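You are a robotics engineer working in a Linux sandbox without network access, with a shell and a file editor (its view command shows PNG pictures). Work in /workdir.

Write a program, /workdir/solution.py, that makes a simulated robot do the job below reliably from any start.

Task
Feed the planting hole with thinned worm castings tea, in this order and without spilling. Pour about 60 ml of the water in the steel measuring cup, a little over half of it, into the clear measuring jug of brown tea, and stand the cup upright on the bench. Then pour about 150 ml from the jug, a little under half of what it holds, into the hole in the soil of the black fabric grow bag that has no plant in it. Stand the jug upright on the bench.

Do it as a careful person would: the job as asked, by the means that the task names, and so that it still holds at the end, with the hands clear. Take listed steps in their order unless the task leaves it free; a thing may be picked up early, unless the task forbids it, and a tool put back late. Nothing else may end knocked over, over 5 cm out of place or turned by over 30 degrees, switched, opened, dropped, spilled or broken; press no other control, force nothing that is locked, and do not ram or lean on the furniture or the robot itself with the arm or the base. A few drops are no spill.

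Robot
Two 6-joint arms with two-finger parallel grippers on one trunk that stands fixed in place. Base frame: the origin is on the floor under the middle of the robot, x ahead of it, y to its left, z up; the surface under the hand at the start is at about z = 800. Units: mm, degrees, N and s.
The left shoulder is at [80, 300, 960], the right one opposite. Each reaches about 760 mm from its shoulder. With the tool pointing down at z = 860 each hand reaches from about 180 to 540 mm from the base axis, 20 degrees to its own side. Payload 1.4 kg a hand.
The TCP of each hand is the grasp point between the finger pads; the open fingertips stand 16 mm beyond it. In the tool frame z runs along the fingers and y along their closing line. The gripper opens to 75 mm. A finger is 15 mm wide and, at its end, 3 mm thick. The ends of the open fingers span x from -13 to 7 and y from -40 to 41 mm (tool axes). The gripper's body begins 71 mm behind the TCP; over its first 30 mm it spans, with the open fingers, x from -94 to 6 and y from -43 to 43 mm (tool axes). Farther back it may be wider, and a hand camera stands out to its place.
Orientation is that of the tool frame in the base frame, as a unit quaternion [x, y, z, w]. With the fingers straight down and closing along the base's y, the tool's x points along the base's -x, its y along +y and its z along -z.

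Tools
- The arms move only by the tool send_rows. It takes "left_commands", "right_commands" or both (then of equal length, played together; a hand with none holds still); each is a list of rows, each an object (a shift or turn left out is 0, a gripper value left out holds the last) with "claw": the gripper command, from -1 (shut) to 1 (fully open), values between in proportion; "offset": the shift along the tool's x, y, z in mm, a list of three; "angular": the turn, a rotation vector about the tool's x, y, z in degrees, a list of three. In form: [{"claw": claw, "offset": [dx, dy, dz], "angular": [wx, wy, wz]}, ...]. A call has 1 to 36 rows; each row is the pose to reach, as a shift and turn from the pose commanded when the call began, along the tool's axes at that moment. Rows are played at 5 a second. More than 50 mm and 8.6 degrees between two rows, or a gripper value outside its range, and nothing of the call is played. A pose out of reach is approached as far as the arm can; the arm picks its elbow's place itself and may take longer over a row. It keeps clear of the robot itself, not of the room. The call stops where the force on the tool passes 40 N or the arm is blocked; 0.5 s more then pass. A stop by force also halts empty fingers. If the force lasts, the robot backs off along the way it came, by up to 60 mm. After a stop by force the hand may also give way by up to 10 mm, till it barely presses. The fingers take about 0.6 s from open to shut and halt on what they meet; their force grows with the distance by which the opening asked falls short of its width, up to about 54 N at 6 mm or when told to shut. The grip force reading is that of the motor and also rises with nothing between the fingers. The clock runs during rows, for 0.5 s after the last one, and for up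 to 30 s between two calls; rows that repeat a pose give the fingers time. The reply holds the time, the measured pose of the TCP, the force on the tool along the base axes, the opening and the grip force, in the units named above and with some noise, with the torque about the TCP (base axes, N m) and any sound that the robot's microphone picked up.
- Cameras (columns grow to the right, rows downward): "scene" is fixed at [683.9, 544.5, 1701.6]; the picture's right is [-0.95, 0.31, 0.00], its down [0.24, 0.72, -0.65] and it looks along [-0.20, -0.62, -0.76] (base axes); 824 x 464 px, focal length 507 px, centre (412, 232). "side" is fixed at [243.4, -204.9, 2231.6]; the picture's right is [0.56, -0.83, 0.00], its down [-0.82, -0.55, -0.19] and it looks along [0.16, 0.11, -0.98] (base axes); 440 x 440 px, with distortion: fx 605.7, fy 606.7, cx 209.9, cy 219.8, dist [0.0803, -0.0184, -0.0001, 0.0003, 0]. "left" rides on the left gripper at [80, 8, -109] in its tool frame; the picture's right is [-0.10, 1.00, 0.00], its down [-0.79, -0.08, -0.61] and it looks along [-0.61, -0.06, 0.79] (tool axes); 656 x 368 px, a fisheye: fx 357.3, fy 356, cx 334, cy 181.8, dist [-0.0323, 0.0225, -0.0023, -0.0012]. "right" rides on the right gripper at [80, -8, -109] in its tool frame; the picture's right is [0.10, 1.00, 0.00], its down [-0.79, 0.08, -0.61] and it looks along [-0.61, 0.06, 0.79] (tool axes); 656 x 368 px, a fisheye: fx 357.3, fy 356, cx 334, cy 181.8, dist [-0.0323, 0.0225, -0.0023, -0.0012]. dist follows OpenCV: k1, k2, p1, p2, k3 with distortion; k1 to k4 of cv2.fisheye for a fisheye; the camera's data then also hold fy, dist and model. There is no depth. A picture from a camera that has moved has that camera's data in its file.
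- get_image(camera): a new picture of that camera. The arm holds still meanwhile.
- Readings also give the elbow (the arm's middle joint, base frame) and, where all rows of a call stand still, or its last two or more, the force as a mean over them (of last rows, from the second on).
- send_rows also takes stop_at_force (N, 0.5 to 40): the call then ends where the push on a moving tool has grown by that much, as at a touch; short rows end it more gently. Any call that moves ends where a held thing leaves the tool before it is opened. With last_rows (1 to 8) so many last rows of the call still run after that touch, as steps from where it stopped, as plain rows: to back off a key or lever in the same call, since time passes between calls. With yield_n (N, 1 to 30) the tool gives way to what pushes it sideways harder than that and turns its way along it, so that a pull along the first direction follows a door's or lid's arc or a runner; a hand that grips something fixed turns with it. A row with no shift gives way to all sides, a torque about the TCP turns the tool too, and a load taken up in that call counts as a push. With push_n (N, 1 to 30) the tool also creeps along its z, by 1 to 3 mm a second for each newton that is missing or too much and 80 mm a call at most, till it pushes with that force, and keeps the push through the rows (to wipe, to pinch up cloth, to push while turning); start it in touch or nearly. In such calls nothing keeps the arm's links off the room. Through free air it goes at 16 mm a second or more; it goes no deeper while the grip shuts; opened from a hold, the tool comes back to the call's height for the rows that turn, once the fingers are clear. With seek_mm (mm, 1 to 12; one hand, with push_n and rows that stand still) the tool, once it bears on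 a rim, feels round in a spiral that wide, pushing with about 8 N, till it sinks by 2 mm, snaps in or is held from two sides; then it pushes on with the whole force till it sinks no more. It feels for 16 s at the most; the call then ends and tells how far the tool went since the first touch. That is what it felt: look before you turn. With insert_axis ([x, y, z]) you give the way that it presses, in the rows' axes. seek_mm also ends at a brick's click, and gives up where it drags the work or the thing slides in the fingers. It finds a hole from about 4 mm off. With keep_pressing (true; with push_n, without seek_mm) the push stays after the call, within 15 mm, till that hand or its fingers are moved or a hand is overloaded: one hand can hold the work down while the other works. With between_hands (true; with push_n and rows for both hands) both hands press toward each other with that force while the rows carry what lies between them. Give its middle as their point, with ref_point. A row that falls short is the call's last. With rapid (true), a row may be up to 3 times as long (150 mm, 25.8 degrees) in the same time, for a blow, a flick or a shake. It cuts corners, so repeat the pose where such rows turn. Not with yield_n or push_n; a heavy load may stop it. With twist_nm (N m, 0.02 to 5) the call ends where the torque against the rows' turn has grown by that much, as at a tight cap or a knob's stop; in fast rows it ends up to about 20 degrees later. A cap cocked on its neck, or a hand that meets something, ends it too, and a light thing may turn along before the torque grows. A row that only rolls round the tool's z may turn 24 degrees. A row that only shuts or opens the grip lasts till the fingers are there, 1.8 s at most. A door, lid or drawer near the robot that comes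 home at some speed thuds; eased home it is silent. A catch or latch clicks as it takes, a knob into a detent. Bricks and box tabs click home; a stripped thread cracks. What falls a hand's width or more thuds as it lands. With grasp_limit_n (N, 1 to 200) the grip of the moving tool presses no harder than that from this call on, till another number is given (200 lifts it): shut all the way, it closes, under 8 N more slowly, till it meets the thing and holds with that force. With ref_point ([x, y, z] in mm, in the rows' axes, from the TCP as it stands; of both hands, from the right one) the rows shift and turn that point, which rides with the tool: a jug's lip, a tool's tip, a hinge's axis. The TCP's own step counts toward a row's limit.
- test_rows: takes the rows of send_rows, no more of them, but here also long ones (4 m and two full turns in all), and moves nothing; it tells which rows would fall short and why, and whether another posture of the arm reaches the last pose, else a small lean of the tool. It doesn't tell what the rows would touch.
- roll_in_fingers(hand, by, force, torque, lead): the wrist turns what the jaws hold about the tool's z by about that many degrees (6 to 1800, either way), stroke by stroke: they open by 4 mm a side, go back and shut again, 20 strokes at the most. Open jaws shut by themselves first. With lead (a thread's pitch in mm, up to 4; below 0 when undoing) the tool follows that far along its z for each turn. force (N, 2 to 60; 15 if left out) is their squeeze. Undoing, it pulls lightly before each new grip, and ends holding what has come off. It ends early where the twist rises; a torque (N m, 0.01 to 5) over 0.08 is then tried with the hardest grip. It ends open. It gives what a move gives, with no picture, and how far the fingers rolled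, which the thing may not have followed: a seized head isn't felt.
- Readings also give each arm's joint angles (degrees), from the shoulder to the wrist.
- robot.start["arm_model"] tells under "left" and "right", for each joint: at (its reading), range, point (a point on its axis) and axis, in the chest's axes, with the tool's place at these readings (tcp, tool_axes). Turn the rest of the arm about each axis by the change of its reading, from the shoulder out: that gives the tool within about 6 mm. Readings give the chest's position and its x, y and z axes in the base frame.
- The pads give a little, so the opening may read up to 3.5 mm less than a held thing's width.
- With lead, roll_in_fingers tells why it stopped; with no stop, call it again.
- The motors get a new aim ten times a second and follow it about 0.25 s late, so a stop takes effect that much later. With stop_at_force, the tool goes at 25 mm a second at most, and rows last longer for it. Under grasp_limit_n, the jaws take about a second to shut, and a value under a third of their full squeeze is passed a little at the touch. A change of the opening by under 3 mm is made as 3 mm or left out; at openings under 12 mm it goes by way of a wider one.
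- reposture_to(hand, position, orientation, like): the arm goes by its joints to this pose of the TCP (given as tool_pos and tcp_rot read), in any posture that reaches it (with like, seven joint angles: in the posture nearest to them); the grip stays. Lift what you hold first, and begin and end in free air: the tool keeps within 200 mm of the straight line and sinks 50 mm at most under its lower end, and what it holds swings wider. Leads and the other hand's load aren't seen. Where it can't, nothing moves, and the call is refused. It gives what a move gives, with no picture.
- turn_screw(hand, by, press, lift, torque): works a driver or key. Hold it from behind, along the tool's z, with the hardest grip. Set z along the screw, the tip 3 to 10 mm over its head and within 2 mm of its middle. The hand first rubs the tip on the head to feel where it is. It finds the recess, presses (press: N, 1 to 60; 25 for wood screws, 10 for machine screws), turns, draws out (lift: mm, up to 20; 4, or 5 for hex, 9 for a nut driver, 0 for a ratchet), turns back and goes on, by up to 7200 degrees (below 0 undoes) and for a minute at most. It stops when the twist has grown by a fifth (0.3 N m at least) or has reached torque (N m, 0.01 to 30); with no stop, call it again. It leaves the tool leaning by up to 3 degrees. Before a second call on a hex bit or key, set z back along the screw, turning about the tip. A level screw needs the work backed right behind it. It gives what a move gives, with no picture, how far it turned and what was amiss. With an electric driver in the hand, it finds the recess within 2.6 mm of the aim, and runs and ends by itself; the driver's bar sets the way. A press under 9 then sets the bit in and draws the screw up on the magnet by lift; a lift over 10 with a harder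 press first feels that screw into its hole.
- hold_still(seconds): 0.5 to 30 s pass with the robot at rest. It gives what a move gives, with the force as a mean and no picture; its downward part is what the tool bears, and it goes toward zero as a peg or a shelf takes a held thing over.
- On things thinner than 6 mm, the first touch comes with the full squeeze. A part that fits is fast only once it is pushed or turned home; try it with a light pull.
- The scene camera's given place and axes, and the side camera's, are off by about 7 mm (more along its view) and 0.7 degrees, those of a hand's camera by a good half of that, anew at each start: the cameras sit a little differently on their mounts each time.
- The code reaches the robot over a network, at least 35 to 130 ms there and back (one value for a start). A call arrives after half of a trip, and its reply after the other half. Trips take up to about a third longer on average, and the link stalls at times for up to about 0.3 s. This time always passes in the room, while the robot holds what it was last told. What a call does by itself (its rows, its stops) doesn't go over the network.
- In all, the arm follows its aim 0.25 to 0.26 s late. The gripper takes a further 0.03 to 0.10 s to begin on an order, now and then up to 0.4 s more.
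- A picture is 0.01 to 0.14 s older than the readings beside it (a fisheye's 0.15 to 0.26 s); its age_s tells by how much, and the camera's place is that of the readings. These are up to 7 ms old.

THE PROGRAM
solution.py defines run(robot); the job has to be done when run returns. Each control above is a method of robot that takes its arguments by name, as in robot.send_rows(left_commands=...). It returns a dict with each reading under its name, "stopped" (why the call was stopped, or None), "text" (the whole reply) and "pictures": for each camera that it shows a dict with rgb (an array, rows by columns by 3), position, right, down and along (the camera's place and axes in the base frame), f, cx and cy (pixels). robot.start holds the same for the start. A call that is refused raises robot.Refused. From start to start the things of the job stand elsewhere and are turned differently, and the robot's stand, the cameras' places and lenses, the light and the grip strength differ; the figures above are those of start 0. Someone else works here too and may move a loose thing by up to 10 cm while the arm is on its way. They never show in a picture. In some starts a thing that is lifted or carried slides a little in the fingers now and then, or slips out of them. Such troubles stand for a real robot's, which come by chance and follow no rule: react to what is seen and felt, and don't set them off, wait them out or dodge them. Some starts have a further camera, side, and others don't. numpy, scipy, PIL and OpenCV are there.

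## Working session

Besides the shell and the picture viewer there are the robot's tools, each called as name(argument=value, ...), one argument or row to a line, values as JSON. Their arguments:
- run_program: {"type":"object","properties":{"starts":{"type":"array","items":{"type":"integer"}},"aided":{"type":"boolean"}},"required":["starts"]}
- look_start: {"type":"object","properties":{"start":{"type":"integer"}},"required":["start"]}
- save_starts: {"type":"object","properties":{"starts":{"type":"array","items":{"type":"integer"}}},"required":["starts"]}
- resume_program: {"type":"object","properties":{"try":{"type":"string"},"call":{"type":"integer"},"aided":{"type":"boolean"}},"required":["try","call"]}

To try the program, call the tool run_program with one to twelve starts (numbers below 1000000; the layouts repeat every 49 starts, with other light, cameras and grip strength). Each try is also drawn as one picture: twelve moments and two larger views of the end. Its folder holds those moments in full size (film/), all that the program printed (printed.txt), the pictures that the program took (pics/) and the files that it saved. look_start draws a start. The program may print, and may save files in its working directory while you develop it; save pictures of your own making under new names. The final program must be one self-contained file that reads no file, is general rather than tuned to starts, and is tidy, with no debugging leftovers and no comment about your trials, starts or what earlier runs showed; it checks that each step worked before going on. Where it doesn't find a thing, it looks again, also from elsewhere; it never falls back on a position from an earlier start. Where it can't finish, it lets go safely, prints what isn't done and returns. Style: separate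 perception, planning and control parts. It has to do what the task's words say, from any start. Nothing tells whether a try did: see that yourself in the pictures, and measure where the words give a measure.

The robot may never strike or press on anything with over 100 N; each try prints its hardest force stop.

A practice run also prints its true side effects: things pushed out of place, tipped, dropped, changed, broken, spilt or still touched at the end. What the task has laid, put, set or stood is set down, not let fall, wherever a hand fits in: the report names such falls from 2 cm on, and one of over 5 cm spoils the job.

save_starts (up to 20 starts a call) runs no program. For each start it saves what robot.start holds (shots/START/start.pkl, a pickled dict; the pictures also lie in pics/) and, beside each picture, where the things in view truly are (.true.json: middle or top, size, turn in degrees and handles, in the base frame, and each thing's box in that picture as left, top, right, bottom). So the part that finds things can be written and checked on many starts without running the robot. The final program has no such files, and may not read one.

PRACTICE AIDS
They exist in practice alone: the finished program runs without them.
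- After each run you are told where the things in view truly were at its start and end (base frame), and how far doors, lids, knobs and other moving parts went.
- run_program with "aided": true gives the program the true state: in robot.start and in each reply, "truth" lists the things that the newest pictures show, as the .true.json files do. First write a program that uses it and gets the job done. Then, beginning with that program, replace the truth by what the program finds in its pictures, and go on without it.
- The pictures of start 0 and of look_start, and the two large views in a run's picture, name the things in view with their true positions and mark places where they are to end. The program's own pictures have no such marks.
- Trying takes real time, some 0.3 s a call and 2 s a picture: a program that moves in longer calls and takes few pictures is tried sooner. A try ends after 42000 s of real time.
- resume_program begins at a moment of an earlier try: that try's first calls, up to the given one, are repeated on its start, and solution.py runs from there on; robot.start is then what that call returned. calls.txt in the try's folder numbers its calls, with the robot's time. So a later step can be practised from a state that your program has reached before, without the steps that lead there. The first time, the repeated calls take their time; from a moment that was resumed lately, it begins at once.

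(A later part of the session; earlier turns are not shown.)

```bash
cd /workdir && cat src/e_planning.py | head -260
```

```text
# ======================================================================================
# Planning
# ======================================================================================

WANTED_GAP, LEAST_GAP = 50.0, 22.0
GRIP_OPENING = 42.0
HOVER = 60.0  # how far over its place a pinch or a set-down begins
LIFT = shift(0, 0, HOVER)
FURNITURE = np.array([(0, 0, SOLID, 1e5, BENCH),  # the bench, the beam under the arms, the pole on it
                      (-9850, 0, SOLID, 10000, 848), (-60, 0, SOLID, 40, 3000)])


@dataclass
class Held:
    """A vessel in a hand."""
    shape: Vessel
    grip: np.ndarray  # the tool's pose in the vessel's frame
    origin: np.ndarray  # the pose that it was taken from

    def pose(self, tool):
        return tool @ inverse(self.grip)


class Room:
    """What an arm must keep clear of: upright rings (x, y, inner, outer, top) and balls."""

    def __init__(self, rings=FURNITURE, centres=np.zeros((0, 3)), radii=np.zeros(0)):
        self.rings, self.centres, self.radii = rings, centres, radii

    def with_rings(self, rings):
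        return Room(np.vstack([self.rings, rings]), self.centres, self.radii)

    def with_thing(self, shape, pose):
        return self.with_rings([(*place(pose, [(x, 0, 0)])[0, :2], inner, outer, BENCH + top)
                                for x, inner, outer, top in shape.rings])

    def with_balls(self, centres, radii):
        radii = np.broadcast_to(radii, centres.shape[:-1]).ravel()
        return Room(self.rings, np.vstack([self.centres, centres.reshape(-1, 3)]), np.r_[self.radii, radii])

    def gaps(self, centres, radii=0.0):
        """Each ball's distance from the nearest obstacle, below zero inside one."""
        x, y, inner, outer, top = self.rings.T
        out = np.hypot(centres[..., :1] - x, centres[..., 1:2] - y)
        aside, above = np.maximum(inner - out, out - outer), centres[..., 2:] - top
        inside = np.minimum(np.maximum(aside, above), 0)
        gaps = (np.hypot(np.maximum(aside, 0), np.maximum(above, 0)) + inside).min(-1)
        if len(self.radii):
            squares = (centres ** 2).sum(-1)[..., None] + (self.centres ** 2).sum(-1) - 2 * centres @ self.centres.T
            gaps = np.minimum(gaps, (np.sqrt(np.abs(squares)) - self.radii).min(-1))
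        return gaps - radii

    def sight(self, eyes, targets):
        """For each eye, the share of the targets that no obstacle hides."""
        parts = np.linspace(0.1, 0.85, 12)[:, None, None]
        lines = eyes[:, None, None] + parts * (targets - eyes[:, None, None])
        return np.clip(self.gaps(lines).min(1) / 12, 0, 1).mean(-1)


def body(arm, q, held=None, opening=None):
    """The balls that cover an arm and what it holds."""
    if held is None:
        return arm.balls(q, opening)
    centres, radii = arm.balls(q, 0.0)
    skin = place(held.pose(arm.tool(q)), held.shape.skin)
    return np.concatenate([centres, skin], -2), np.r_[radii, np.zeros(len(held.shape.skin))]


def ease(arm, tools, room, opening=None):
    """How much room (mm) the arm has at these tool poses, from obstacles, joint limits and full stretch."""
    q, leeway = arm.solve(tools)
    reach = (UPPER_ARM + FOREARM) * (1 - np.cos(np.radians(q[..., 2] + arm.bias[2] - ELBOW_BEND) / 2))
    score = np.minimum(2.5 * leeway, 1.5 * reach)
    reached = score > 0
    for part in np.array_split(np.flatnonzero(reached), 1 + reached.sum() // 1000):
        gaps = room.gaps(*arm.balls(q.reshape(-1, 6)[part], opening)).min(-1)
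        score.flat[part] = np.minimum(score.flat[part], gaps)
    return score


def relax(arm, path, room, held, tilt_limit):
    """Push a path away from obstacles and limits while keeping it short; its ends stay."""
    def strain(q):
        parts = [np.maximum(WANTED_GAP - room.gaps(*body(arm, q, held)), 0), 8 * np.maximum(8 - arm.leeway(q), 0)]
        if held is not None:
            upright = held.pose(arm.tool(q))
            parts += [40 * upright[..., :2, 2], 15 * np.maximum(tilt_of(upright) - tilt_limit, 0)[..., None]]
        return np.concatenate(parts, -1)

    count = len(path)
    first, second = np.diff(np.eye(count), axis=0), np.diff(np.eye(count), 2, axis=0)
    tension = np.kron(8 * first.T @ first + 20 * second.T @ second, np.diag([1, 1, 1, 0.4, 0.4, 0.2]))
    probes = np.vstack([np.zeros(6), 0.05 * np.eye(6)])[:, None]

    def cost(way):
        return (strain(way[1:-1]) ** 2).sum() + way.ravel() @ tension @ way.ravel()

    damping, present = 3.0, cost(path)
    for _ in range(40):
        strains = strain(path[1:-1] + probes)
        slopes = (strains[1:] - strains[0]) / 0.05
        stiffness = tension[6:-6, 6:-6] + damping * np.eye(6 * count - 12)
        for k, block in enumerate(np.einsum("ikr,jkr->kij", slopes, slopes)):
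            stiffness[6 * k:6 * k + 6, 6 * k:6 * k + 6] += block
        pull = (tension @ path.ravel())[6:-6] + np.einsum("ikr,kr->ki", slopes, strains[0]).ravel()
        trial = path.copy()
        trial[1:-1] -= np.linalg.solve(stiffness, pull).reshape(-1, 6)
        gain = present - cost(trial)
        if gain > 0:
            path, present, damping = trial, present - gain, damping / 2
            if gain < 0.003 * present:
                break
        else:
            damping = 6 * damping + 1
    return path


def plan_path(arm, start, goal, room, held=None):
    """Joint angles on a free way from start to goal, or None."""
    ends = np.array([start, goal])
    least = np.minimum(LEAST_GAP, room.gaps(*body(arm, ends, held)).min(0) - 4)
    tilt_limit = 180 if held is None else max(tilt_of(held.pose(arm.tool(ends))).max(), held.shape.carry_tilt - 4)
    middle = ends.mean(0)
    detours = [middle, middle + [0, -20, -10, 10, 0, 0], np.r_[middle[0], -15, 65, 60, 0, middle[5]],
               middle + [25, -15, 0, 0, 0, 0], middle + [-25, -15, 0, 0, 0, 0], np.r_[middle[0], -45, 110, 60, 0, 0]]
    for via in detours:
        path = relax(arm, resample([start, via, goal], [0, 0.5, 1], np.linspace(0, 1, 24)), room, held, tilt_limit)
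        fine = resample(path, np.arange(24), np.linspace(0, 23, 139))
        clear = (room.gaps(*body(arm, fine, held)) >= least).all()
        level = held is None or tilt_of(held.pose(arm.tool(fine))).max() < tilt_limit + 4
        if clear and level and arm.leeway(fine).min() > min(2, arm.leeway(ends).min() - 1):
            return path
    return None


def straight_path(arm, tools):
    q, leeway = arm.solve(np.array(tools))
    if leeway.min() < -1:
        raise Trouble(f"the {arm.side} arm cannot reach along a straight move")
    return q


def rim_pinches(shape, azimuths):
    """Grips with one finger inside the wall and one outside, the hand leaning along the rim."""
    azimuth, flip, lean = grid(np.outer((-1, 1), azimuths).ravel(), (0, 180), (15, 25, 35, 45, 55))
    radius = shape.rim - 2 - shape.pinch_depth * np.tan(np.radians(shape.taper))
    middle = (shape.pinch_depth * np.tan(np.radians(lean)) - 16 * np.sin(np.radians(lean))) / 2  # of the pinched wall
    grips = (turn("z", azimuth) @ shift(radius, 0, shape.height - shape.pinch_depth) @ turn("y", shape.taper)
             @ turn("z", 90 + flip) @ turn("x", 180) @ shift(-middle, 0, 0) @ turn("y", -lean))
    vessel = Room(FURNITURE[:1]).with_thing(shape, shift(0, 0, BENCH))
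    return grips[vessel.gaps(place(shift(0, 0, BENCH) @ grips, HAND_BALLS[:, :3]), HAND_BALLS[:, 3]).min(-1) > 10]


CUP_GRIPS = rim_pinches(CUP, (50, 70, 90, 110, 130, 150, 170))
JUG_GRIPS = rim_pinches(JUG, (45, 60, 75, 90, 110, 130))  # clear of the handle and the spout
AMPLE = 50.0  # more ease than this gains nothing


def awkwardness(grips):
    """What is taken off the ease of grips that lean far, as they hold less firmly."""
    return 1.5 * np.maximum(135 - tilt_of(grips), 0)


def pinch_ease(arm, tools, room):
    """Ease of coming down to these tool poses; the fingers may come nearer to the bench than to other things."""
    room = Room(room.rings - np.outer(room.rings[:, 4] == BENCH, (0, 0, 0, 0, 25)), room.centres, room.radii)
    return np.minimum(ease(arm, tools, room, GRIP_OPENING), ease(arm, LIFT @ tools, room, GRIP_OPENING)).clip(max=AMPLE)


@dataclass
class Pour:
    """A way of tipping a vessel about a point of its lip, which stays over a spot; or a stack of such ways."""
    lip: np.ndarray  # in the vessel's frame
    spot: np.ndarray  # x, y and the height that the vessel stays above
    heading: np.ndarray  # the way that the liquid runs
    dip: float = 0.0  # it begins this much higher, and comes down as it tips

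    def pose(self, tilt):
        depth = self.lip[..., 2] * np.cos(np.radians(tilt)) + np.interp(tilt, (12, 32), (self.dip, 0))
        return (shift(self.spot[..., 0], self.spot[..., 1], self.spot[..., 2] + depth) @ turn("z", self.heading)
                @ turn("y", tilt) @ turn("z", -bearing(self.lip)) @ shift(*np.moveaxis(-self.lip, -1, 0)))

    def __getitem__(self, k):
        return Pour(self.lip[k], self.spot[k], self.heading[k], self.dip)


def pour_ease(arm, pours, grips, shape, room):
    """Ease of each pour with its grip, at the worst of its tilts."""
    poses = np.array([pours.pose(tilt) for tilt in shape.tilts])
    score = np.minimum(2.5 * arm.solve(poses @ grips)[1].min(0), AMPLE)
    for pose in poses:
        live = score > 0
        score[live] = np.minimum.reduce([score[live], ease(arm, pose[live] @ grips[live], room, 0.0),
                                         room.gaps(place(pose[live], shape.skin)).min(-1) + 25])
    return score


def cup_pours(arm, grips, jug, room):
    """Ways of pouring from the cup into the jug: each one's grip (by number), the pours and their worth."""
    number, aside, heading = grid(np.arange(len(grips)), np.linspace(90, 270, 9), np.arange(0, 360, 20))
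    azimuth = bearing(grips[number, :3, 3]) + aside
    keep = np.abs(wrap(azimuth)) >= 85  # the handle stays up
    number, azimuth, heading = number[keep], azimuth[keep], heading[keep]
    pours = Pour(polar(CUP.rim, azimuth, CUP.height), jug[:3, 3] + polar(22, heading, JUG.height - 4), heading, 32.0)
    return number, pours, pour_ease(arm, pours, grips[number], CUP, room)


def jug_pours(arm, grips, bag, room):
    """Ways of pouring from the jug into the hole, as for the cup. Low, central and with little twist is best."""
    number, heading, nearer, height = grid(np.arange(len(grips)), np.arange(0, 360, 15), (0, 30), (205, 235, 265))
    spot = bag[:3, 3] + polar(nearer, bearing(arm.base - bag[:3, 3]), height) - polar(15, heading, 0)
    pours = Pour(np.tile(SPOUT, (len(number), 1)), spot, heading)
    twist = np.abs(bearing(grips[number, :3, 3])) - 45
    worth = pour_ease(arm, pours, grips[number], JUG, room)
    return number, pours, worth - nearer / 5 - (height - 205) / 12 - twist / 4 - awkwardness(grips[number])


def best_per_grip(number, worth, count):
    best = np.full(count, -np.inf)
    np.maximum.at(best, number, worth)
    return best


def stands(shape, room, bare, front):
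    """Poses in which a vessel can stand: on bare bench, no nearer than `front`, and clear of all else."""
    x, y, yaw = grid(np.arange(front, 650, 30), np.arange(-480, 120, 30), np.arange(0, 360, 20))
    poses = shift(x, y, BENCH) @ turn("z", yaw)
    poses = poses[bare(place(poses[::18], np.vstack([circle(r, 0, 10) for r in (20, 45, shape.rim + 25)]))).mean(-1)
                  .repeat(18) > 0.95]
    upper = Room(room.rings[1:], room.centres, room.radii)
    clear = np.concatenate([upper.gaps(place(part, shape.skin)).min(-1) for part in np.array_split(poses, 8)])
    return poses[clear > 40]


def bring(arm, jug, spots, merit, room):
    """The best of the spots, given their merits, for an arm to bring the jug to: score, pose and grip."""
    burden = apart(spots, jug) / 40 + angle_between(spots, jug) / 20
    hopeful = np.argsort(burden - merit)[:400]
    lifting = pinch_ease(arm, jug @ JUG_GRIPS, room)
    grips, lifting = JUG_GRIPS[lifting > 0], lifting[lifting > 0]
    if not len(grips) or not len(spots):
        return -np.inf, None, None
    giving = np.minimum(pinch_ease(arm, spots[hopeful, None] @ grips, room), lifting)
    score = np.minimum(giving, merit[hopeful, None]) - burden[hopeful, None] + giving / 10 - awkwardness(grips)
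    spot, grip = np.unravel_index(score.argmax(), score.shape)
    return score.max(), spots[hopeful[spot]], grips[grip]


@dataclass
class Views:
    """Postures of an arm, and the poses of its hand's camera in them."""
    camera: Camera
    q: np.ndarray
    poses: np.ndarray

    @classmethod
    def sample(cls, camera, count=200000):
        low, high = np.array([-85, -60, 25, -60, -60, -105]), np.array([85, 70, 155, 80, 60, 105])
        q = np.random.default_rng(0).uniform(low, high, (count, 6))
        poses = camera.arm.tool(q) @ camera.seat()
```

```bash
cd /workdir && cat src/e_planning.py | tail -n +261
```

```text
        return cls(camera, q, poses)[(poses[:, 2, 3] > BENCH + 130) & (poses[:, 2, 2] < -0.15)]

    def __getitem__(self, keep):
        return Views(self.camera, self.q[keep], self.poses[keep])

    def __len__(self):
        return len(self.q)

    @property
    def eyes(self):
        return self.poses[:, :3, 3]

    def framing(self, targets, distance=(0, 1e4), elevation=(0, 90)):
        """Which views show each target, from within this range of distances and elevations."""
        rays = self.eyes[:, None] - targets
        far = length(rays)
        up = np.degrees(np.arcsin(rays[..., 2] / far))
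        return ((far > distance[0]) & (far < distance[1]) & (up > elevation[0]) & (up < elevation[1])
                & self.camera.shows(place(inverse(self.poses), targets)))

    def roomy(self, room, most=1500):
        """Those that keep the arm well clear, and by how much."""
        views = self[:most]
        gaps = room.gaps(*self.camera.arm.balls(views.q, FULL_OPENING)).min(-1)
        return views[gaps > 35], gaps[gaps > 35].clip(max=70)

    def onto(self, targets, view, room, screens):
        """Those that take in all the targets, rated by the room for the arm and by how little the screens hide."""
        views = self[self.framing(targets.mean(0)[None], *view)[:, 0]]
        views = Views(self.camera, views.q, self.camera.arm.tool(views.q) @ self.camera.seat())
        views, gaps = views[views.framing(targets).all(-1)].roomy(room)
        return views, gaps + 400 * screens.sight(views.eyes, targets[::2])


def backdrop(eyes, targets, room, bare):
    """For each eye, the share of the targets that it sees against bare bench."""
    rays = targets - eyes[:, None]
    behind = targets + rays * ((BENCH - targets[:, 2]) / rays[..., 2])[..., None]
    lines = targets + np.linspace(0, 1, 8)[:, None, None, None] * (behind - targets)
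    return ((room.gaps(lines).min(0) > 0) & bare(behind)).mean(-1)


# Ranges of distance and elevation to look from.
STEEP_VIEW, WIDE_VIEW, LEVEL_VIEW = ((250, 450), (50, 85)), ((250, 560), (36, 85)), ((290, 520), (24, 45))


class Planner:
    """Chooses views, grips, stands and pours from what is known of the scene and of the arms."""

    def __init__(self, scene, left, right):
        self.scene, self.left, self.right = scene, left, right

    def other(self, arm):
        return self.left if arm is self.right else self.right

    def holder(self, shape):
        return next((arm for arm in (self.left, self.right) if arm.held and arm.held.shape is shape), None)

    def standing(self, *shapes):
        return [shape for shape in shapes if shape in self.scene.things and not self.holder(shape)]

    def pose(self, shape):
        arm = self.holder(shape)
        return arm.held.pose(arm.tool(arm.q)) if arm else self.scene.things[shape].pose()

    def room(self, arm=None, without=()):
        """The obstacles for an arm; with no arm, those apart from the arms."""
        room, things = Room(), self.scene.things
        for shape in (BAG, CUP, JUG):
            if shape not in things:  # it might be anywhere
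                room = room.with_rings([(0, 0, SOLID, 1e5, BENCH + shape.height + 1)])
            elif self.standing(shape) and shape not in without:
                room = room.with_thing(shape, self.pose(shape))
        if things:  # what stands behind the things is not known
            back = max(thing.position[0] for thing in things.values())
            room = room.with_rings([(1e4 + back + 150, 0, SOLID, 1e4, BENCH + 160),
                                    (1e4 + back + 260, 0, SOLID, 1e4, 3000)])
        if arm is not None:
            other = self.other(arm)
            room = room.with_balls(*body(other, other.q, other.held))
        return room

    def landmarks(self, shape):
        """Points of a vessel that a look at it should take in."""
        if shape is CUP:
            handle = [(105, 0, CUP.height)] if self.scene.orient(CUP) > 0.3 else circle(80, CUP.height, 6)
            return place(self.pose(CUP), np.vstack([circle(48, CUP.height, 6), handle]))
        return place(self.pose(JUG), np.vstack([circle(58, 5, 4), circle(62, 65, 8)]))

    def views_of(self, shape, views, ranges, postures=()):
        """Views of a vessel and their merits, given the postures that the other arm is about to take."""
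        arm, targets = views.camera.arm, self.landmarks(shape)
        other = self.other(arm)
        q = np.vstack([other.q, *postures])
        views, merit = views.onto(targets, ranges, self.room(arm).with_balls(*body(other, q, other.held)),
                                  self.room(without=[shape]).with_balls(*other.balls(q)))
        if shape is JUG and len(views):
            dark = Room(FURNITURE[1:]).with_balls(*other.balls(q[-1]))
            for screen in self.standing(BAG, CUP):
                dark = dark.with_thing(screen, self.pose(screen))
            merit += 200 * backdrop(views.eyes, targets, dark, self.scene.bare)
        return views, merit

    def free_stands(self, shape, room):
        """The bench is known to reach as far forward as the things have stood."""
        cups = [s.thing.position[0] + shape.rim for s in self.scene.sightings if s.thing.shape is CUP]
        return stands(shape, room, self.scene.bare, min([self.pose(BAG)[0, 3] - BAG.rim + 10] + cups))

    def stand(self, arm, room=None):
        """Where an arm can stand what it holds, clear of the room and near where it was taken from."""
        held = arm.held
        poses = self.free_stands(held.shape, room or self.room(arm))
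        if not len(poses):
            return held.origin
        score = (pinch_ease(arm, poses @ held.grip, self.room(arm))
                 - length(poses[:, :3, 3] - held.origin[:3, 3]) / 10 - angle_between(poses, held.origin) / 8)
        return poses[score.argmax()]

    def cup_grip(self, jug):
        """The right hand's best grip to take the cup and pour into the jug at this pose: its score, and the grip."""
        arm, room = self.right, self.room(without=[CUP, JUG]).with_thing(JUG, jug)
        taking = pinch_ease(arm, self.pose(CUP) @ CUP_GRIPS, room)
        grips, taking = CUP_GRIPS[taking > 0], taking[taking > 0]
        if not len(grips):
            return -np.inf, None
        number, _, worth = cup_pours(arm, grips, jug, room)
        score = np.minimum(taking, best_per_grip(number, worth, len(grips)))
        best = np.argmax(score - np.abs(arm.solve(self.pose(CUP) @ grips)[0][:, 5]) / 15)
        return score[best], grips[best]

    def jug_for_cup(self):
        """If the jug stands badly for pouring into it, a better pose and the right hand's grip to bring it there."""
        jug, room = self.pose(JUG), self.room(without=[JUG])
        here = self.cup_grip(jug)[0]
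        if here > 15:
            return None
        spots = self.free_stands(JUG, room)
        spots = spots[(angle_between(spots, jug) <= 10) & (length(spots[:, :2, 3] - self.right.base[:2]) < 570)]
        spots = spots[np.argsort(apart(spots, jug))[:40:4]]
        merit = np.array([self.cup_grip(spot)[0] for spot in spots])
        there, pose, grip = bring(self.right, jug, spots, merit, room)
        return (pose, grip) if there > here else None

    def cup_stand(self):
        """Where to stand the held cup, out of the way of the work with the jug."""
        pose, left_grip, right_grip = self.jug_route()
        way = blend(self.pose(JUG), pose, 5)
        room = self.room(self.right).with_balls(place(way, JUG.skin[::2]), 10.0)
        room = room.with_balls(*self.left.balls(self.left.solve(pose @ left_grip)[0], GRIP_OPENING))
        if right_grip is not None:
            room = room.with_balls(*self.right.balls(self.right.solve(way[::2] @ right_grip)[0], GRIP_OPENING))
        return self.stand(self.right, room)

    def jug_route(self, direct=False):
        """The pose at which the left hand is to take the jug, its grip, and the right hand's if that must bring it."""
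        number, _, worth = jug_pours(self.left, JUG_GRIPS, self.pose(BAG), self.room(without=[JUG, CUP]))
        worth = best_per_grip(number, worth, len(JUG_GRIPS))
        good = worth > max(worth.max() - 15, 0)
        if not good.any():
            raise Trouble("the hole is out of reach")
        grips, worth = JUG_GRIPS[good], worth[good]
        room, pose, bringing = self.room(without=[JUG]), self.pose(JUG), None
        here = np.minimum(pinch_ease(self.left, pose @ grips, room), worth).max()
        if here < 30 and not direct:
            spots = self.free_stands(JUG, room)
            spots = spots[length(spots[:, :2, 3] - self.left.base[:2]) < 680]
            merit = np.minimum(pinch_ease(self.left, spots[:, None] @ grips, room), worth).max(1)
            there, *brought = bring(self.right, pose, spots, merit, room)
            if there > here:
                pose, bringing = brought
        taking = np.minimum(pinch_ease(self.left, pose @ grips, room), worth)
        if taking.max() < 0:
            raise Trouble("the jug is out of reach")
        return pose, grips[(taking + worth / 4).argmax()], bringing

    def pour(self, arm):
        """The best way of pouring from what an arm holds to whose start there is a free path."""
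        held, room = arm.held, self.room()
        ways, target = (cup_pours, JUG) if held.shape is CUP else (jug_pours, BAG)
        _, pours, worth = ways(arm, held.grip[None], self.pose(target), room)
        starts = arm.solve(pours.pose(held.shape.tilts[0]) @ held.grip)[0]
        for best in np.argsort(length(starts - arm.q) / 20 - worth)[:8]:
            if worth[best] > 0 and plan_path(arm, arm.q, starts[best], room, held) is not None:
                return pours[best]
        raise Trouble(f"no way to pour from the {held.shape.name}")


@dataclass
class Dosing:
    """The progress of pouring an amount in a few goes, each of which is measured by the level in the jug."""
    shape: Vessel
    wanted: float
    tolerance: float
    caution: float  # the first go with a new grip aims this much short
    content: float = None  # what the vessel held at first
    done: float = 0.0
    zero: float = None  # the reading that stands for nothing poured
    lag: float = None  # how much farther than its shape suggests the vessel has to be tipped in this grip
    reached: float = None  # the tilt of a go that is not measured yet

    @property
    def sign(self):
        return -1 if self.shape is JUG else 1

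    @property
    def finished(self):
        return self.reached is None and self.done > self.wanted - self.tolerance

    @property
    def left(self):
        return self.content - self.done

    def next_go(self):
        """The tilts at which the flow should begin and end, and the volume that should be left."""
        first = self.lag is None
        rest = self.content - self.wanted + (self.caution if first else 0)
        lag = self.shape.lag if first else self.lag
        return pouring_tilt(self.shape, max(self.left, rest)) + lag, pouring_tilt(self.shape, rest) + lag, rest

    def record(self, reading):
        """Take in the volume read in the jug; gives by how much that has changed."""
        if self.reached is None:
            self.zero = reading - self.sign * self.done
            return 0.0
        before, self.done = self.done, self.sign * (reading - self.zero)
        self.lag, self.reached = self.reached - pouring_tilt(self.shape, self.left), None
        return self.sign * (self.done - before)
```

```bash
cd /workdir && cat src/f_control.py
```

```text
# ======================================================================================
# Control
# ======================================================================================

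STIFFNESS = np.radians([80, 80, 80, 10, 10, 10])  # N m per degree
PLAY = np.array([0.2, 0.5, 0.3, 0.22, 0.3, 0.33])  # friction leaves each joint this far behind its command
MOST_ROWS = 36
EMPTY = 1.0  # shut fingers that read less than this hold nothing
PARKED = np.array([10.0, -35, 90, 70, 0, 0])
CARRY, CREEP = 0.6, 0.25  # paces


class Drive:
    """Drives one arm along paths of joint angles, making up for its friction and its sag under a load."""

    def __init__(self, robot, arm):
        self.robot, self.arm, self.side = robot, arm, arm.side
        self.weight = 0.0  # the load that the commands allow for
        self.slack = np.zeros(6)  # which way each joint last went, -1 to 1
        self.trim = np.zeros(6)
        self._read(robot.start)
        self.sent, self.aim = arm.tool(arm.q, bias=0), arm.q

    def _read(self, reply):
        reading = pose_of(Rotation.from_quat(reply[f"{self.side}_tcp_rot"]).as_matrix(), reply[f"{self.side}_tool_pos"])
        self.arm.q, self.arm.opening = self.arm.solve(reading, bias=0)[0], reply[f"{self.side}_opening"]

    @property
    def tool(self):
        return self.arm.tool(self.arm.q)

    @property
    def holding(self):
        return self.arm.held is not None and self.arm.opening > EMPTY

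    def _sag(self, q, weight):
        held = self.arm.held
        if not self.holding:
            return 0.0
        centre = place(inverse(held.grip), [(0, 0, 0.3 * held.shape.height)])[0]
        return self.arm.torques(q, weight, centre) / STIFFNESS

    def _send(self, commands, claws=None):
        rows = []
        for k, command in enumerate(commands):
            step = inverse(self.sent) @ command
            rows.append({"offset": step[:3, 3].tolist(),
                         "angular": Rotation.from_matrix(step[:3, :3]).as_rotvec(degrees=True).tolist()})
            if claws is not None:
                rows[-1]["claw"] = float(claws[k])
        reply = self.robot.send_rows(**{f"{self.side}_commands": rows})
        self.sent = commands[-1]
        self._read(reply)
        if reply["stopped"]:
            self.wait(1.5)
            self.aim, self.slack, self.trim = self.arm.q, np.zeros(6), np.zeros(6)
            self.sent = self.arm.tool(self.aim + self._sag(self.aim, self.weight), bias=0)
            raise Trouble(f"the {self.side} arm was stopped: {reply['stopped']}")

    def _play(self, aims, weights, trims):
        if self.arm.held and not self.holding:
            raise Trouble(f"the {self.arm.held.shape.name} is not in the fingers")
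        slacks = []
        for step in np.diff(np.vstack([self.aim, aims]), axis=0):
            self.slack = np.clip(self.slack + step / (1.5 * PLAY), -1, 1)
            slacks.append(self.slack)
        self.aim, self.weight, self.trim = aims[-1], weights[-1], trims[-1]
        self._send(self.arm.tool(aims + PLAY * slacks + trims + self._sag(aims, weights), bias=0))

    def follow(self, path, pace=1.0, weight=None, seconds=0.6):
        """Go along a path, easing in and out, while the load allowed for changes to `weight`."""
        path = np.vstack([self.aim, path])
        tools = self.arm.tool(path)
        steps = np.maximum(length(np.diff(tools[:, :3, 3], axis=0)) / 36, angle_between(tools[:-1], tools[1:]) / 5.5)
        progress = np.r_[0, np.cumsum(steps / pace + 1e-6)]
        rows = max(1.5 * progress[-1], 5 * seconds)
        calls = int(np.ceil(rows / MOST_ROWS))
        time = np.linspace(0, 1, int(np.ceil(rows / calls)) + 1)[1:]
        before, after, trim = self.weight, self.weight if weight is None else weight, self.trim
        fading = min(progress[-1] * pace / 5, 1)
        for call in range(calls):
            done = (call + time ** 2 * (3 - 2 * time)) / calls
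            self._play(resample(path, progress, done * progress[-1]), before + (after - before) * done,
                       trim * (1 - fading * done[:, None]))

    def settle(self, within=2.5):
        """Trim the command until the joints are where they are meant to be."""
        for _ in range(4):
            wanted = self.arm.tool(self.aim)
            if length(wanted[:3, 3] - self.tool[:3, 3]) < within and angle_between(wanted, self.tool) < within / 3:
                return
            trims = self.trim + np.linspace(0.25, 1, 4)[:, None] * np.clip(self.aim - self.arm.q, -2, 2)
            self._play(np.tile(self.aim, (4, 1)), np.full(4, self.weight), trims)

    def relax(self):
        """Command the joints to where they are, so that the arm stops pushing."""
        commands = np.linspace(self.arm.solve(self.sent, bias=0)[0], self.arm.q, 6)[1:]
        self.aim, self.weight, self.slack, self.trim = self.arm.q, 0.0, np.zeros(6), np.zeros(6)
        self._send(self.arm.tool(commands, bias=0))

    def wait(self, seconds):
        self._read(self.robot.hold_still(seconds=seconds))

    def grip(self, opening, rows=5):
        claws = np.linspace(self.arm.opening, opening, rows + 1)[1:] * 2 / FULL_OPENING - 1
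        self._send([self.sent] * rows, np.clip(claws, -1, 1))


class Hand(Drive):
    """The moves of one hand through the room."""

    def __init__(self, robot, arm, planner):
        super().__init__(robot, arm)
        self.planner, self.other = planner, None

    def try_move(self, goal):
        path = plan_path(self.arm, self.aim, goal, self.planner.room(self.arm), self.arm.held)
        if path is not None:
            self.follow(path, CARRY if self.arm.held else 1.0)
        return path is not None

    def move(self, goal):
        if not self.try_move(goal):
            self.other.park()
            if not self.try_move(goal):
                raise Trouble(f"no free way for the {self.side} arm")
        self.settle()

    def park(self):
        if self.arm.held is None:
            self.try_move(PARKED * [-self.arm.sign, 1, 1, 1, 1, 1])

    def slide(self, tool, pace=CREEP, **options):
        self.follow(straight_path(self.arm, blend(self.arm.tool(self.aim), tool)), pace, **options)

    def rise(self, height):
        """Go straight up, as far as the arm can without coming nearer to anything but the vessels below."""
        q, leeway = self.arm.solve(shift(0, 0, np.arange(0, height + 1, 10)) @ self.arm.tool(self.aim))
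        gaps = self.planner.room(self.arm, without=(CUP, JUG)).gaps(*self.arm.balls(q)).min(-1)
        free = (leeway > min(1, leeway[0] - 1)) & (gaps > min(LEAST_GAP, gaps[0] - 3))
        self.follow(q[np.logical_and.accumulate(free)], 0.4)

    def lift(self, held, volume):
        """Shut the fingers on a vessel and raise it just clear of the bench."""
        self.grip(0, rows=12)
        self.arm.held = held
        self.slide(LIFT @ held.origin @ held.grip, weight=held.shape.weight + WATER_WEIGHT * volume, seconds=4)
        self.settle()

    def set_down(self, pose):
        """Stand the held vessel at a pose and let go."""
        tool = pose @ self.arm.held.grip
        self.move(self.arm.solve(LIFT @ tool)[0])
        self.slide(shift(0, 0, 12) @ tool)
        self.settle(1.5)
        self.slide(shift(0, 0, -8) @ tool, weight=0.0, seconds=4)
        self.let_go()

    def let_go(self):
        self.planner.scene.put(self.arm.held.shape, self.arm.held.pose(self.tool))
        self.arm.held = None
        self.relax()
        self.grip(GRIP_OPENING, rows=10)
        self.slide(LIFT @ self.tool, 0.4)

    @property
    def tilt(self):
        return tilt_of(self.arm.held.pose(self.tool))

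    def tip(self, pour, end, rate, weight=None):
        """Tip the held vessel about its lip, at `rate` degrees a second."""
        start = tilt_of(self.arm.held.pose(self.arm.tool(self.aim)))
        tools = pour.pose(np.linspace(start, end, 12)) @ self.arm.held.grip
        self.follow(straight_path(self.arm, tools), weight=weight, seconds=max(abs(end - start) / rate, 0.4))

    def dose(self, pour, dosing):
        """Tip the held vessel for one go, and back."""
        shape = self.arm.held.shape
        begin, end, rest = dosing.next_go()
        try:
            self.tip(pour, begin - 6, 8)
            self.settle()
            dosing.reached, tilt = begin, end - 1.5
            self.tip(pour, tilt, 4, shape.weight + WATER_WEIGHT * rest)
            for _ in range(4):
                self.wait(0.6)
                if self.tilt > end - 0.3:
                    break
                tilt += 0.8 * (end - self.tilt)
                self.tip(pour, tilt, 2)
            self.wait(3)
            dosing.reached = self.tilt
        finally:
            self.tip(pour, shape.tilts[0], 10)
```

```bash
cd /workdir && cat src/g_job.py
```

```text
# ======================================================================================
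# Looking: moving the cameras to where they can see
# ======================================================================================

class Lookout:
    def __init__(self, robot, planner, left, right):
        self.robot, self.planner, self.scene = robot, planner, planner.scene
        self.left, self.right = left, right
        arms = {hand.side: hand.arm for hand in (left, right)}
        self.cameras = {name: Camera(name, data, arms.get(name)) for name, data in robot.start["pictures"].items()}
        self.fixed = [name for name in self.cameras if name not in arms]
        self.views = {side: Views.sample(self.cameras[side]) for side in arms}
        self.visited = {side: [] for side in arms}
        self.gauged = None  # the posture that the standing jug was last read from, and where it showed

    def snap(self, name, reply=None):
        rgb = (reply or self.robot.get_image(camera=name))["pictures"][name]["rgb"]
        balls = [hand.arm.balls(hand.arm.q) for hand in (self.left, self.right)]
        picture = Picture(self.cameras[name], rgb, *(np.concatenate(part) for part in zip(*balls)))
        self.scene.pictures.append(picture)
        return picture

    def examine(self, name, shapes, reply=None):
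        """Take a picture and update these things from it; gives those that it showed."""
        picture = self.snap(name, reply)
        return [shape for shape in shapes if self.scene.look_for(picture, shape)]

    def go_view(self, hand, views, merit, fresh=True):
        """Bring a hand to the best of these views, favouring near ones and, if `fresh`, ones unlike its last."""
        if hand.arm.opening < FULL_OPENING - 5:
            hand.grip(FULL_OPENING)
        merit = merit - length(views.q - hand.arm.q) / 6 - np.abs(views.q[:, 5]) / 10
        if fresh and self.visited[hand.side]:
            merit += length(views.q[:, None] - self.visited[hand.side][-4:]).min(1).clip(max=70)
        for best in np.argsort(-merit)[:4]:
            if hand.try_move(views.q[best]):
                self.visited[hand.side].append(views.q[best])
                hand.wait(0.6)
                return True
        return False

    def look(self, hand, shape):
        """Look at a standing vessel from a new place, taking in the other too if it can; tells whether it showed."""
        others = self.planner.standing(JUG if shape is CUP else CUP)
        for ranges in (STEEP_VIEW, WIDE_VIEW) if shape is CUP else (WIDE_VIEW,):
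            views, merit = self.planner.views_of(shape, self.views[hand.side], ranges)
            if len(views) < 5:
                continue
            for other in others:
                merit += 30 * views.framing(self.planner.landmarks(other), *WIDE_VIEW).all(-1)
            if shape is JUG:
                merit += 30 * views.framing(place(self.planner.pose(JUG), circle(85, 100, 6))).mean(-1)
            if self.go_view(hand, views, merit):
                return shape in self.examine(hand.side, [shape] + others)
        return False

    def search(self, shape):
        """Look over the bench, where a thing is likeliest first, until it shows."""
        hand = self.left if self.right.arm.held else self.right
        known = self.scene.things.get(shape)
        x, y = grid(np.arange(230, 700, 35), np.arange(-560, 300, 35))
        spots = shift(x, y, BENCH + shape.cone.top)
        odds = np.exp(-0.5 * (length(spots[:, :2, 3] - (known.position[:2] if known else (430, -180))) / 150) ** 2)
        spots = place(spots, circle(shape.rim + 15, 0, 4))
        others = self.planner.standing(JUG) if shape is CUP else []
        for _ in range(8):
            views = self.views[hand.side]
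            views = views[views.framing(spots[odds.argmax()], *WIDE_VIEW).all(-1)]
            views, gaps = views.roomy(self.planner.room(hand.arm))
            covered = views.framing(spots.reshape(-1, 3), (250, 560), (45, 90))
            covered = covered.reshape(len(views), len(spots), 4).all(-1)
            gain = covered @ odds
            odds[odds.argmax()] *= 0.3
            if len(views) and self.go_view(hand, views, gaps / 2 + 200 * gain / (gain.max() + 1e-9)):
                if shape in self.examine(hand.side, others + [shape]):
                    return
                odds[covered[length(views.q - self.visited[hand.side][-1]).argmin()]] *= 0.15
        raise Trouble(f"the {shape.name} was not found standing on the bench")

    def find(self, hand, shape):
        if not self.look(hand, shape) and not self.look(hand, shape):
            self.search(shape)

    def locate(self, hand, shape):
        """Look at a vessel until its position and its yaw are sure."""
        for _ in range(8):
            self.find(hand, shape)
            if len(self.scene.sightings_of(shape)) >= 2 and self.scene.orient(shape) > 0.4:
                return
        raise Trouble(f"the {shape.name}'s handle was not made out")

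    def survey(self):
        """Find the three things, and learn from looks at them how each arm is off."""
        for hand in (self.right, self.left):
            hand.rise(110)
            hand.park()
        for name in self.fixed:
            self.examine(name, (BAG, JUG))
        for shape in (BAG, JUG):
            if shape not in self.scene.things:
                self.search(shape)
        self.look(self.right, JUG)
        self.search(CUP)
        for hand in (self.right, self.left):
            for shape in (JUG, CUP, JUG, CUP, JUG):
                self.look(hand, shape)
            if hand is self.right:
                self.locate(hand, CUP)
            hand.park()
        if self.scene.orient(JUG) < 0.4:
            self.locate(self.right, JUG)

    def go_watch(self, hand, postures, fresh):
        """Bring a hand's camera to where it sees the tea from the side, clear of the other arm's postures."""
        for ranges in (LEVEL_VIEW, WIDE_VIEW):
            if self.go_view(hand, *self.planner.views_of(JUG, self.views[hand.side], ranges, postures), fresh):
                return

    def watch(self, hand, postures):
        """Have a hand's camera watch the standing jug, and see that it shows."""
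        for attempt in range(3):
            self.go_watch(hand, postures, fresh=attempt > 0)
            if self.examine(hand.side, [JUG]):
                return
        raise Trouble("the jug does not show where it was")

    def confirm(self, hand, shape, pose):
        """Where a vessel that a hand is about to take shows, if that is near this pose; else None."""
        if shape is CUP:
            match, seen = close_fit(self.snap(hand.side), CUP, pose, pose, (6, 6, 3, 1, 1, 0.01))
            seen = shift(*(seen - pose)[:2, 3], 0) @ pose
            return seen if match > 0.42 + apart(seen, pose) / 100 else None
        shown = any(self.examine(name, [JUG]) for name in [hand.other.side] + self.fixed)
        return self.planner.pose(JUG) if shown and apart(self.planner.pose(JUG), pose) < MOVED else None

    def read_level(self, hand, postures, change):
        """The volume in the jug, which may have changed by up to so much, as a hand's camera sees it."""
        least, most = self.scene.tea + min(change, 0) - 15, self.scene.tea + max(change, 0) + 15
        pose = self.planner.pose(JUG)
        for attempt in range(4):
            hand.wait(2)
            stand, freedom = pose[:3, 3], WELL_SEEN if self.planner.standing(JUG) else LIFTED
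            if freedom is WELL_SEEN and self.gauged and length(self.gauged[0] - hand.arm.q) < 0.5:
                stand, freedom = self.gauged[1], UNMOVED
            tea = self.scene.gauge(self.snap(hand.side), stand, least, most, freedom)
            if tea is not None:
                if freedom is WELL_SEEN and length(tea.position[:2] - pose[:2, 3]) > 1.5 * MOVED:
                    break
                self.gauged = hand.arm.q, tea.stand.value
                return tea_volume(tea.top.value[0])
            self.go_watch(hand, postures, fresh=True)
        raise Trouble("the tea's level could not be read")


# ======================================================================================
# The job
# ======================================================================================

CUP_FILL = 110.0  # about; the tilts are corrected by what the jug's level shows
MOST_GOES, MOST_ATTEMPTS = 7, 6


class Job:
    def __init__(self, robot):
        self.robot, self.scene = robot, Scene()
        self.planner = Planner(self.scene, Arm("left"), Arm("right"))
        self.left, self.right = (Hand(robot, arm, self.planner) for arm in (self.planner.left, self.planner.right))
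        self.left.other, self.right.other = self.right, self.left
        self.lookout = Lookout(robot, self.planner, self.left, self.right)
        self.water = Dosing(CUP, wanted=60, tolerance=5, caution=24, content=CUP_FILL)
        self.tea = Dosing(JUG, wanted=150, tolerance=10, caution=75)
        self.doubted = None  # a pose at which a vessel did not show to the hand that came for it

    def take(self, hand, shape, grip, volume):
        """Pinch a vessel by its rim, if it is still where it was seen, and lift it."""
        pose = self.planner.pose(shape)
        seen_again = self.doubted is not None and apart(self.doubted, pose) < MOVED / 2
        postures = hand.arm.solve(np.array([LIFT @ pose, pose]) @ grip)[0]
        if shape is JUG:
            hand.park()
            self.lookout.watch(hand.other, postures)
            if apart(self.planner.pose(JUG), pose) > MOVED:
                raise Trouble("the jug is not where it was")
        hand.grip(GRIP_OPENING)
        hand.move(hand.arm.solve(LIFT @ pose @ grip)[0])
        for height in (shape.pinch_depth + 32, 0):
            hand.slide(shift(0, 0, height) @ pose @ grip)
            hand.wait(0.5)
            seen = self.lookout.confirm(hand, shape, pose)
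            if seen is not None:
                pose = seen
                hand.slide(shift(0, 0, height) @ pose @ grip)
            elif not seen_again:
                self.doubted = self.planner.pose(shape)
                raise Trouble(f"the {shape.name} does not show where it was")
            hand.settle(1.5)
        self.doubted = None
        hand.lift(Held(shape, grip, pose), volume)

    def measure(self, dosing, watcher, postures=()):
        change = 0 if dosing.reached is None else dosing.sign * (1.5 * dosing.wanted - dosing.done)
        volume = self.lookout.read_level(watcher, postures, change)
        self.scene.refill(self.scene.tea + dosing.record(volume))

    def add_water(self):
        """Pour from the held cup into the jug, while the other hand's camera reads the level."""
        hand, watcher, water = self.right, self.left, self.water
        self.lookout.locate(watcher, JUG)
        jug, pour = self.planner.pose(JUG), self.planner.pour(hand.arm)
        postures = hand.arm.solve(pour.pose(np.array(CUP.tilts)) @ hand.arm.held.grip)[0]
        self.lookout.watch(watcher, postures)
        if apart(self.planner.pose(JUG), jug) > MOVED:
            raise Trouble("the jug is not where it was")
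        hand.move(postures[0])
        self.measure(water, watcher, postures)
        water.lag = None
        for _ in range(MOST_GOES):
            if water.finished:
                return
            hand.dose(pour, water)
            self.measure(water, watcher, postures)
        raise Trouble("too little water has run")

    def bring_jug(self, pose, grip):
        self.take(self.right, JUG, grip, self.scene.tea)
        self.left.park()
        self.right.set_down(pose)
        self.right.park()
        self.lookout.locate(self.left, JUG)

    def fetch_cup(self):
        better = self.planner.jug_for_cup()
        if better:
            self.bring_jug(*better)
            self.left.park()
            self.lookout.locate(self.right, CUP)
        score, grip = self.planner.cup_grip(self.planner.pose(JUG))
        if score < 0:
            raise Trouble("the cup cannot be brought to the jug")
        self.take(self.right, CUP, grip, self.water.left)

    def thin_tea(self):
        if not self.water.finished:
            self.fetch_cup()
            self.add_water()
            self.left.park()
            self.right.set_down(self.planner.cup_stand())
        self.lookout.locate(self.right, CUP)

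    def fetch_jug(self):
        """Get the jug into the left hand, by way of the right one if need be."""
        self.lookout.locate(self.right, JUG)
        pose, grip, bringing = self.planner.jug_route()
        if bringing is not None:
            self.bring_jug(pose, bringing)
            grip = self.planner.jug_route(direct=True)[1]
        self.take(self.left, JUG, grip, self.scene.tea)

    def pour_tea(self):
        """Pour from the held jug into the hole; between the goes, the level is read over the bare bench."""
        hand, watcher, tea = self.left, self.right, self.tea
        rest, tea.content = hand.aim, tea.content or self.scene.tea
        self.lookout.go_watch(watcher, (), fresh=False)
        self.measure(tea, watcher)
        tea.lag, bag, pour = None, None, None
        for _ in range(MOST_GOES):
            if tea.finished:
                return
            for name in self.lookout.fixed:
                self.lookout.examine(name, [BAG])
            if pour is None or apart(self.planner.pose(BAG), bag) > MOVED:
                bag, pour = self.planner.pose(BAG), self.planner.pour(hand.arm)
            hand.move(hand.arm.solve(pour.pose(JUG.tilts[0]) @ hand.arm.held.grip)[0])
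            hand.dose(pour, tea)
            hand.move(rest)
            self.measure(tea, watcher)
        raise Trouble("too little tea has run")

    def feed_hole(self):
        if not self.tea.finished:
            self.fetch_jug()
            self.pour_tea()
            self.left.set_down(self.left.arm.held.origin)
            self.left.park()
        self.lookout.find(self.right, JUG)

    def free_hands(self):
        """Stand down what the hands hold, and draw them back."""
        for hand in (self.right, self.left):
            if hand.holding:
                hand.other.park()
                hand.set_down(self.planner.stand(hand.arm))
            elif hand.arm.held:
                hand.let_go()
            else:
                hand.rise(HOVER)
        for hand in (self.right, self.left):
            hand.park()

    def recover(self):
        """Get back to empty hands, and find the vessels anew."""
        for hand in (self.right, self.left):
            if hand.holding:
                for shape in self.planner.standing(CUP, JUG):
                    self.lookout.look(hand.other, shape)
        self.free_hands()
        for shape in self.planner.standing(CUP, JUG):
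            self.lookout.locate(self.right, shape)

    def attempt(self, *moves):
        """Make these moves in turn; tells whether they all worked."""
        try:
            for move in moves:
                move()
        except (Trouble, self.robot.Refused) as trouble:
            print(f"Held up: {trouble}.")
            return False
        return True

    def do(self):
        steps = [("finding the things", self.lookout.survey),
                 ("adding the water to the tea and standing the cup", self.thin_tea),
                 ("pouring the tea into the hole and standing the jug", self.feed_hole)]
        for name in self.lookout.fixed:
            self.lookout.examine(name, (BAG, JUG), self.robot.start)
        while steps:
            step = steps[0][1]
            if not (self.attempt(step) or any(self.attempt(self.recover, step) for _ in range(MOST_ATTEMPTS))):
                any(self.attempt(self.free_hands) for _ in range(3))
                print("Not done:", "; ".join(words for words, _ in steps) + ".")
                break
            steps.pop(0)
        self.attempt(self.right.park, self.left.park)
        print(f"Water added: {self.water.done:.0f} ml. Tea poured: {self.tea.done:.0f} ml.")


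def run(robot):
    Job(robot).do()
```

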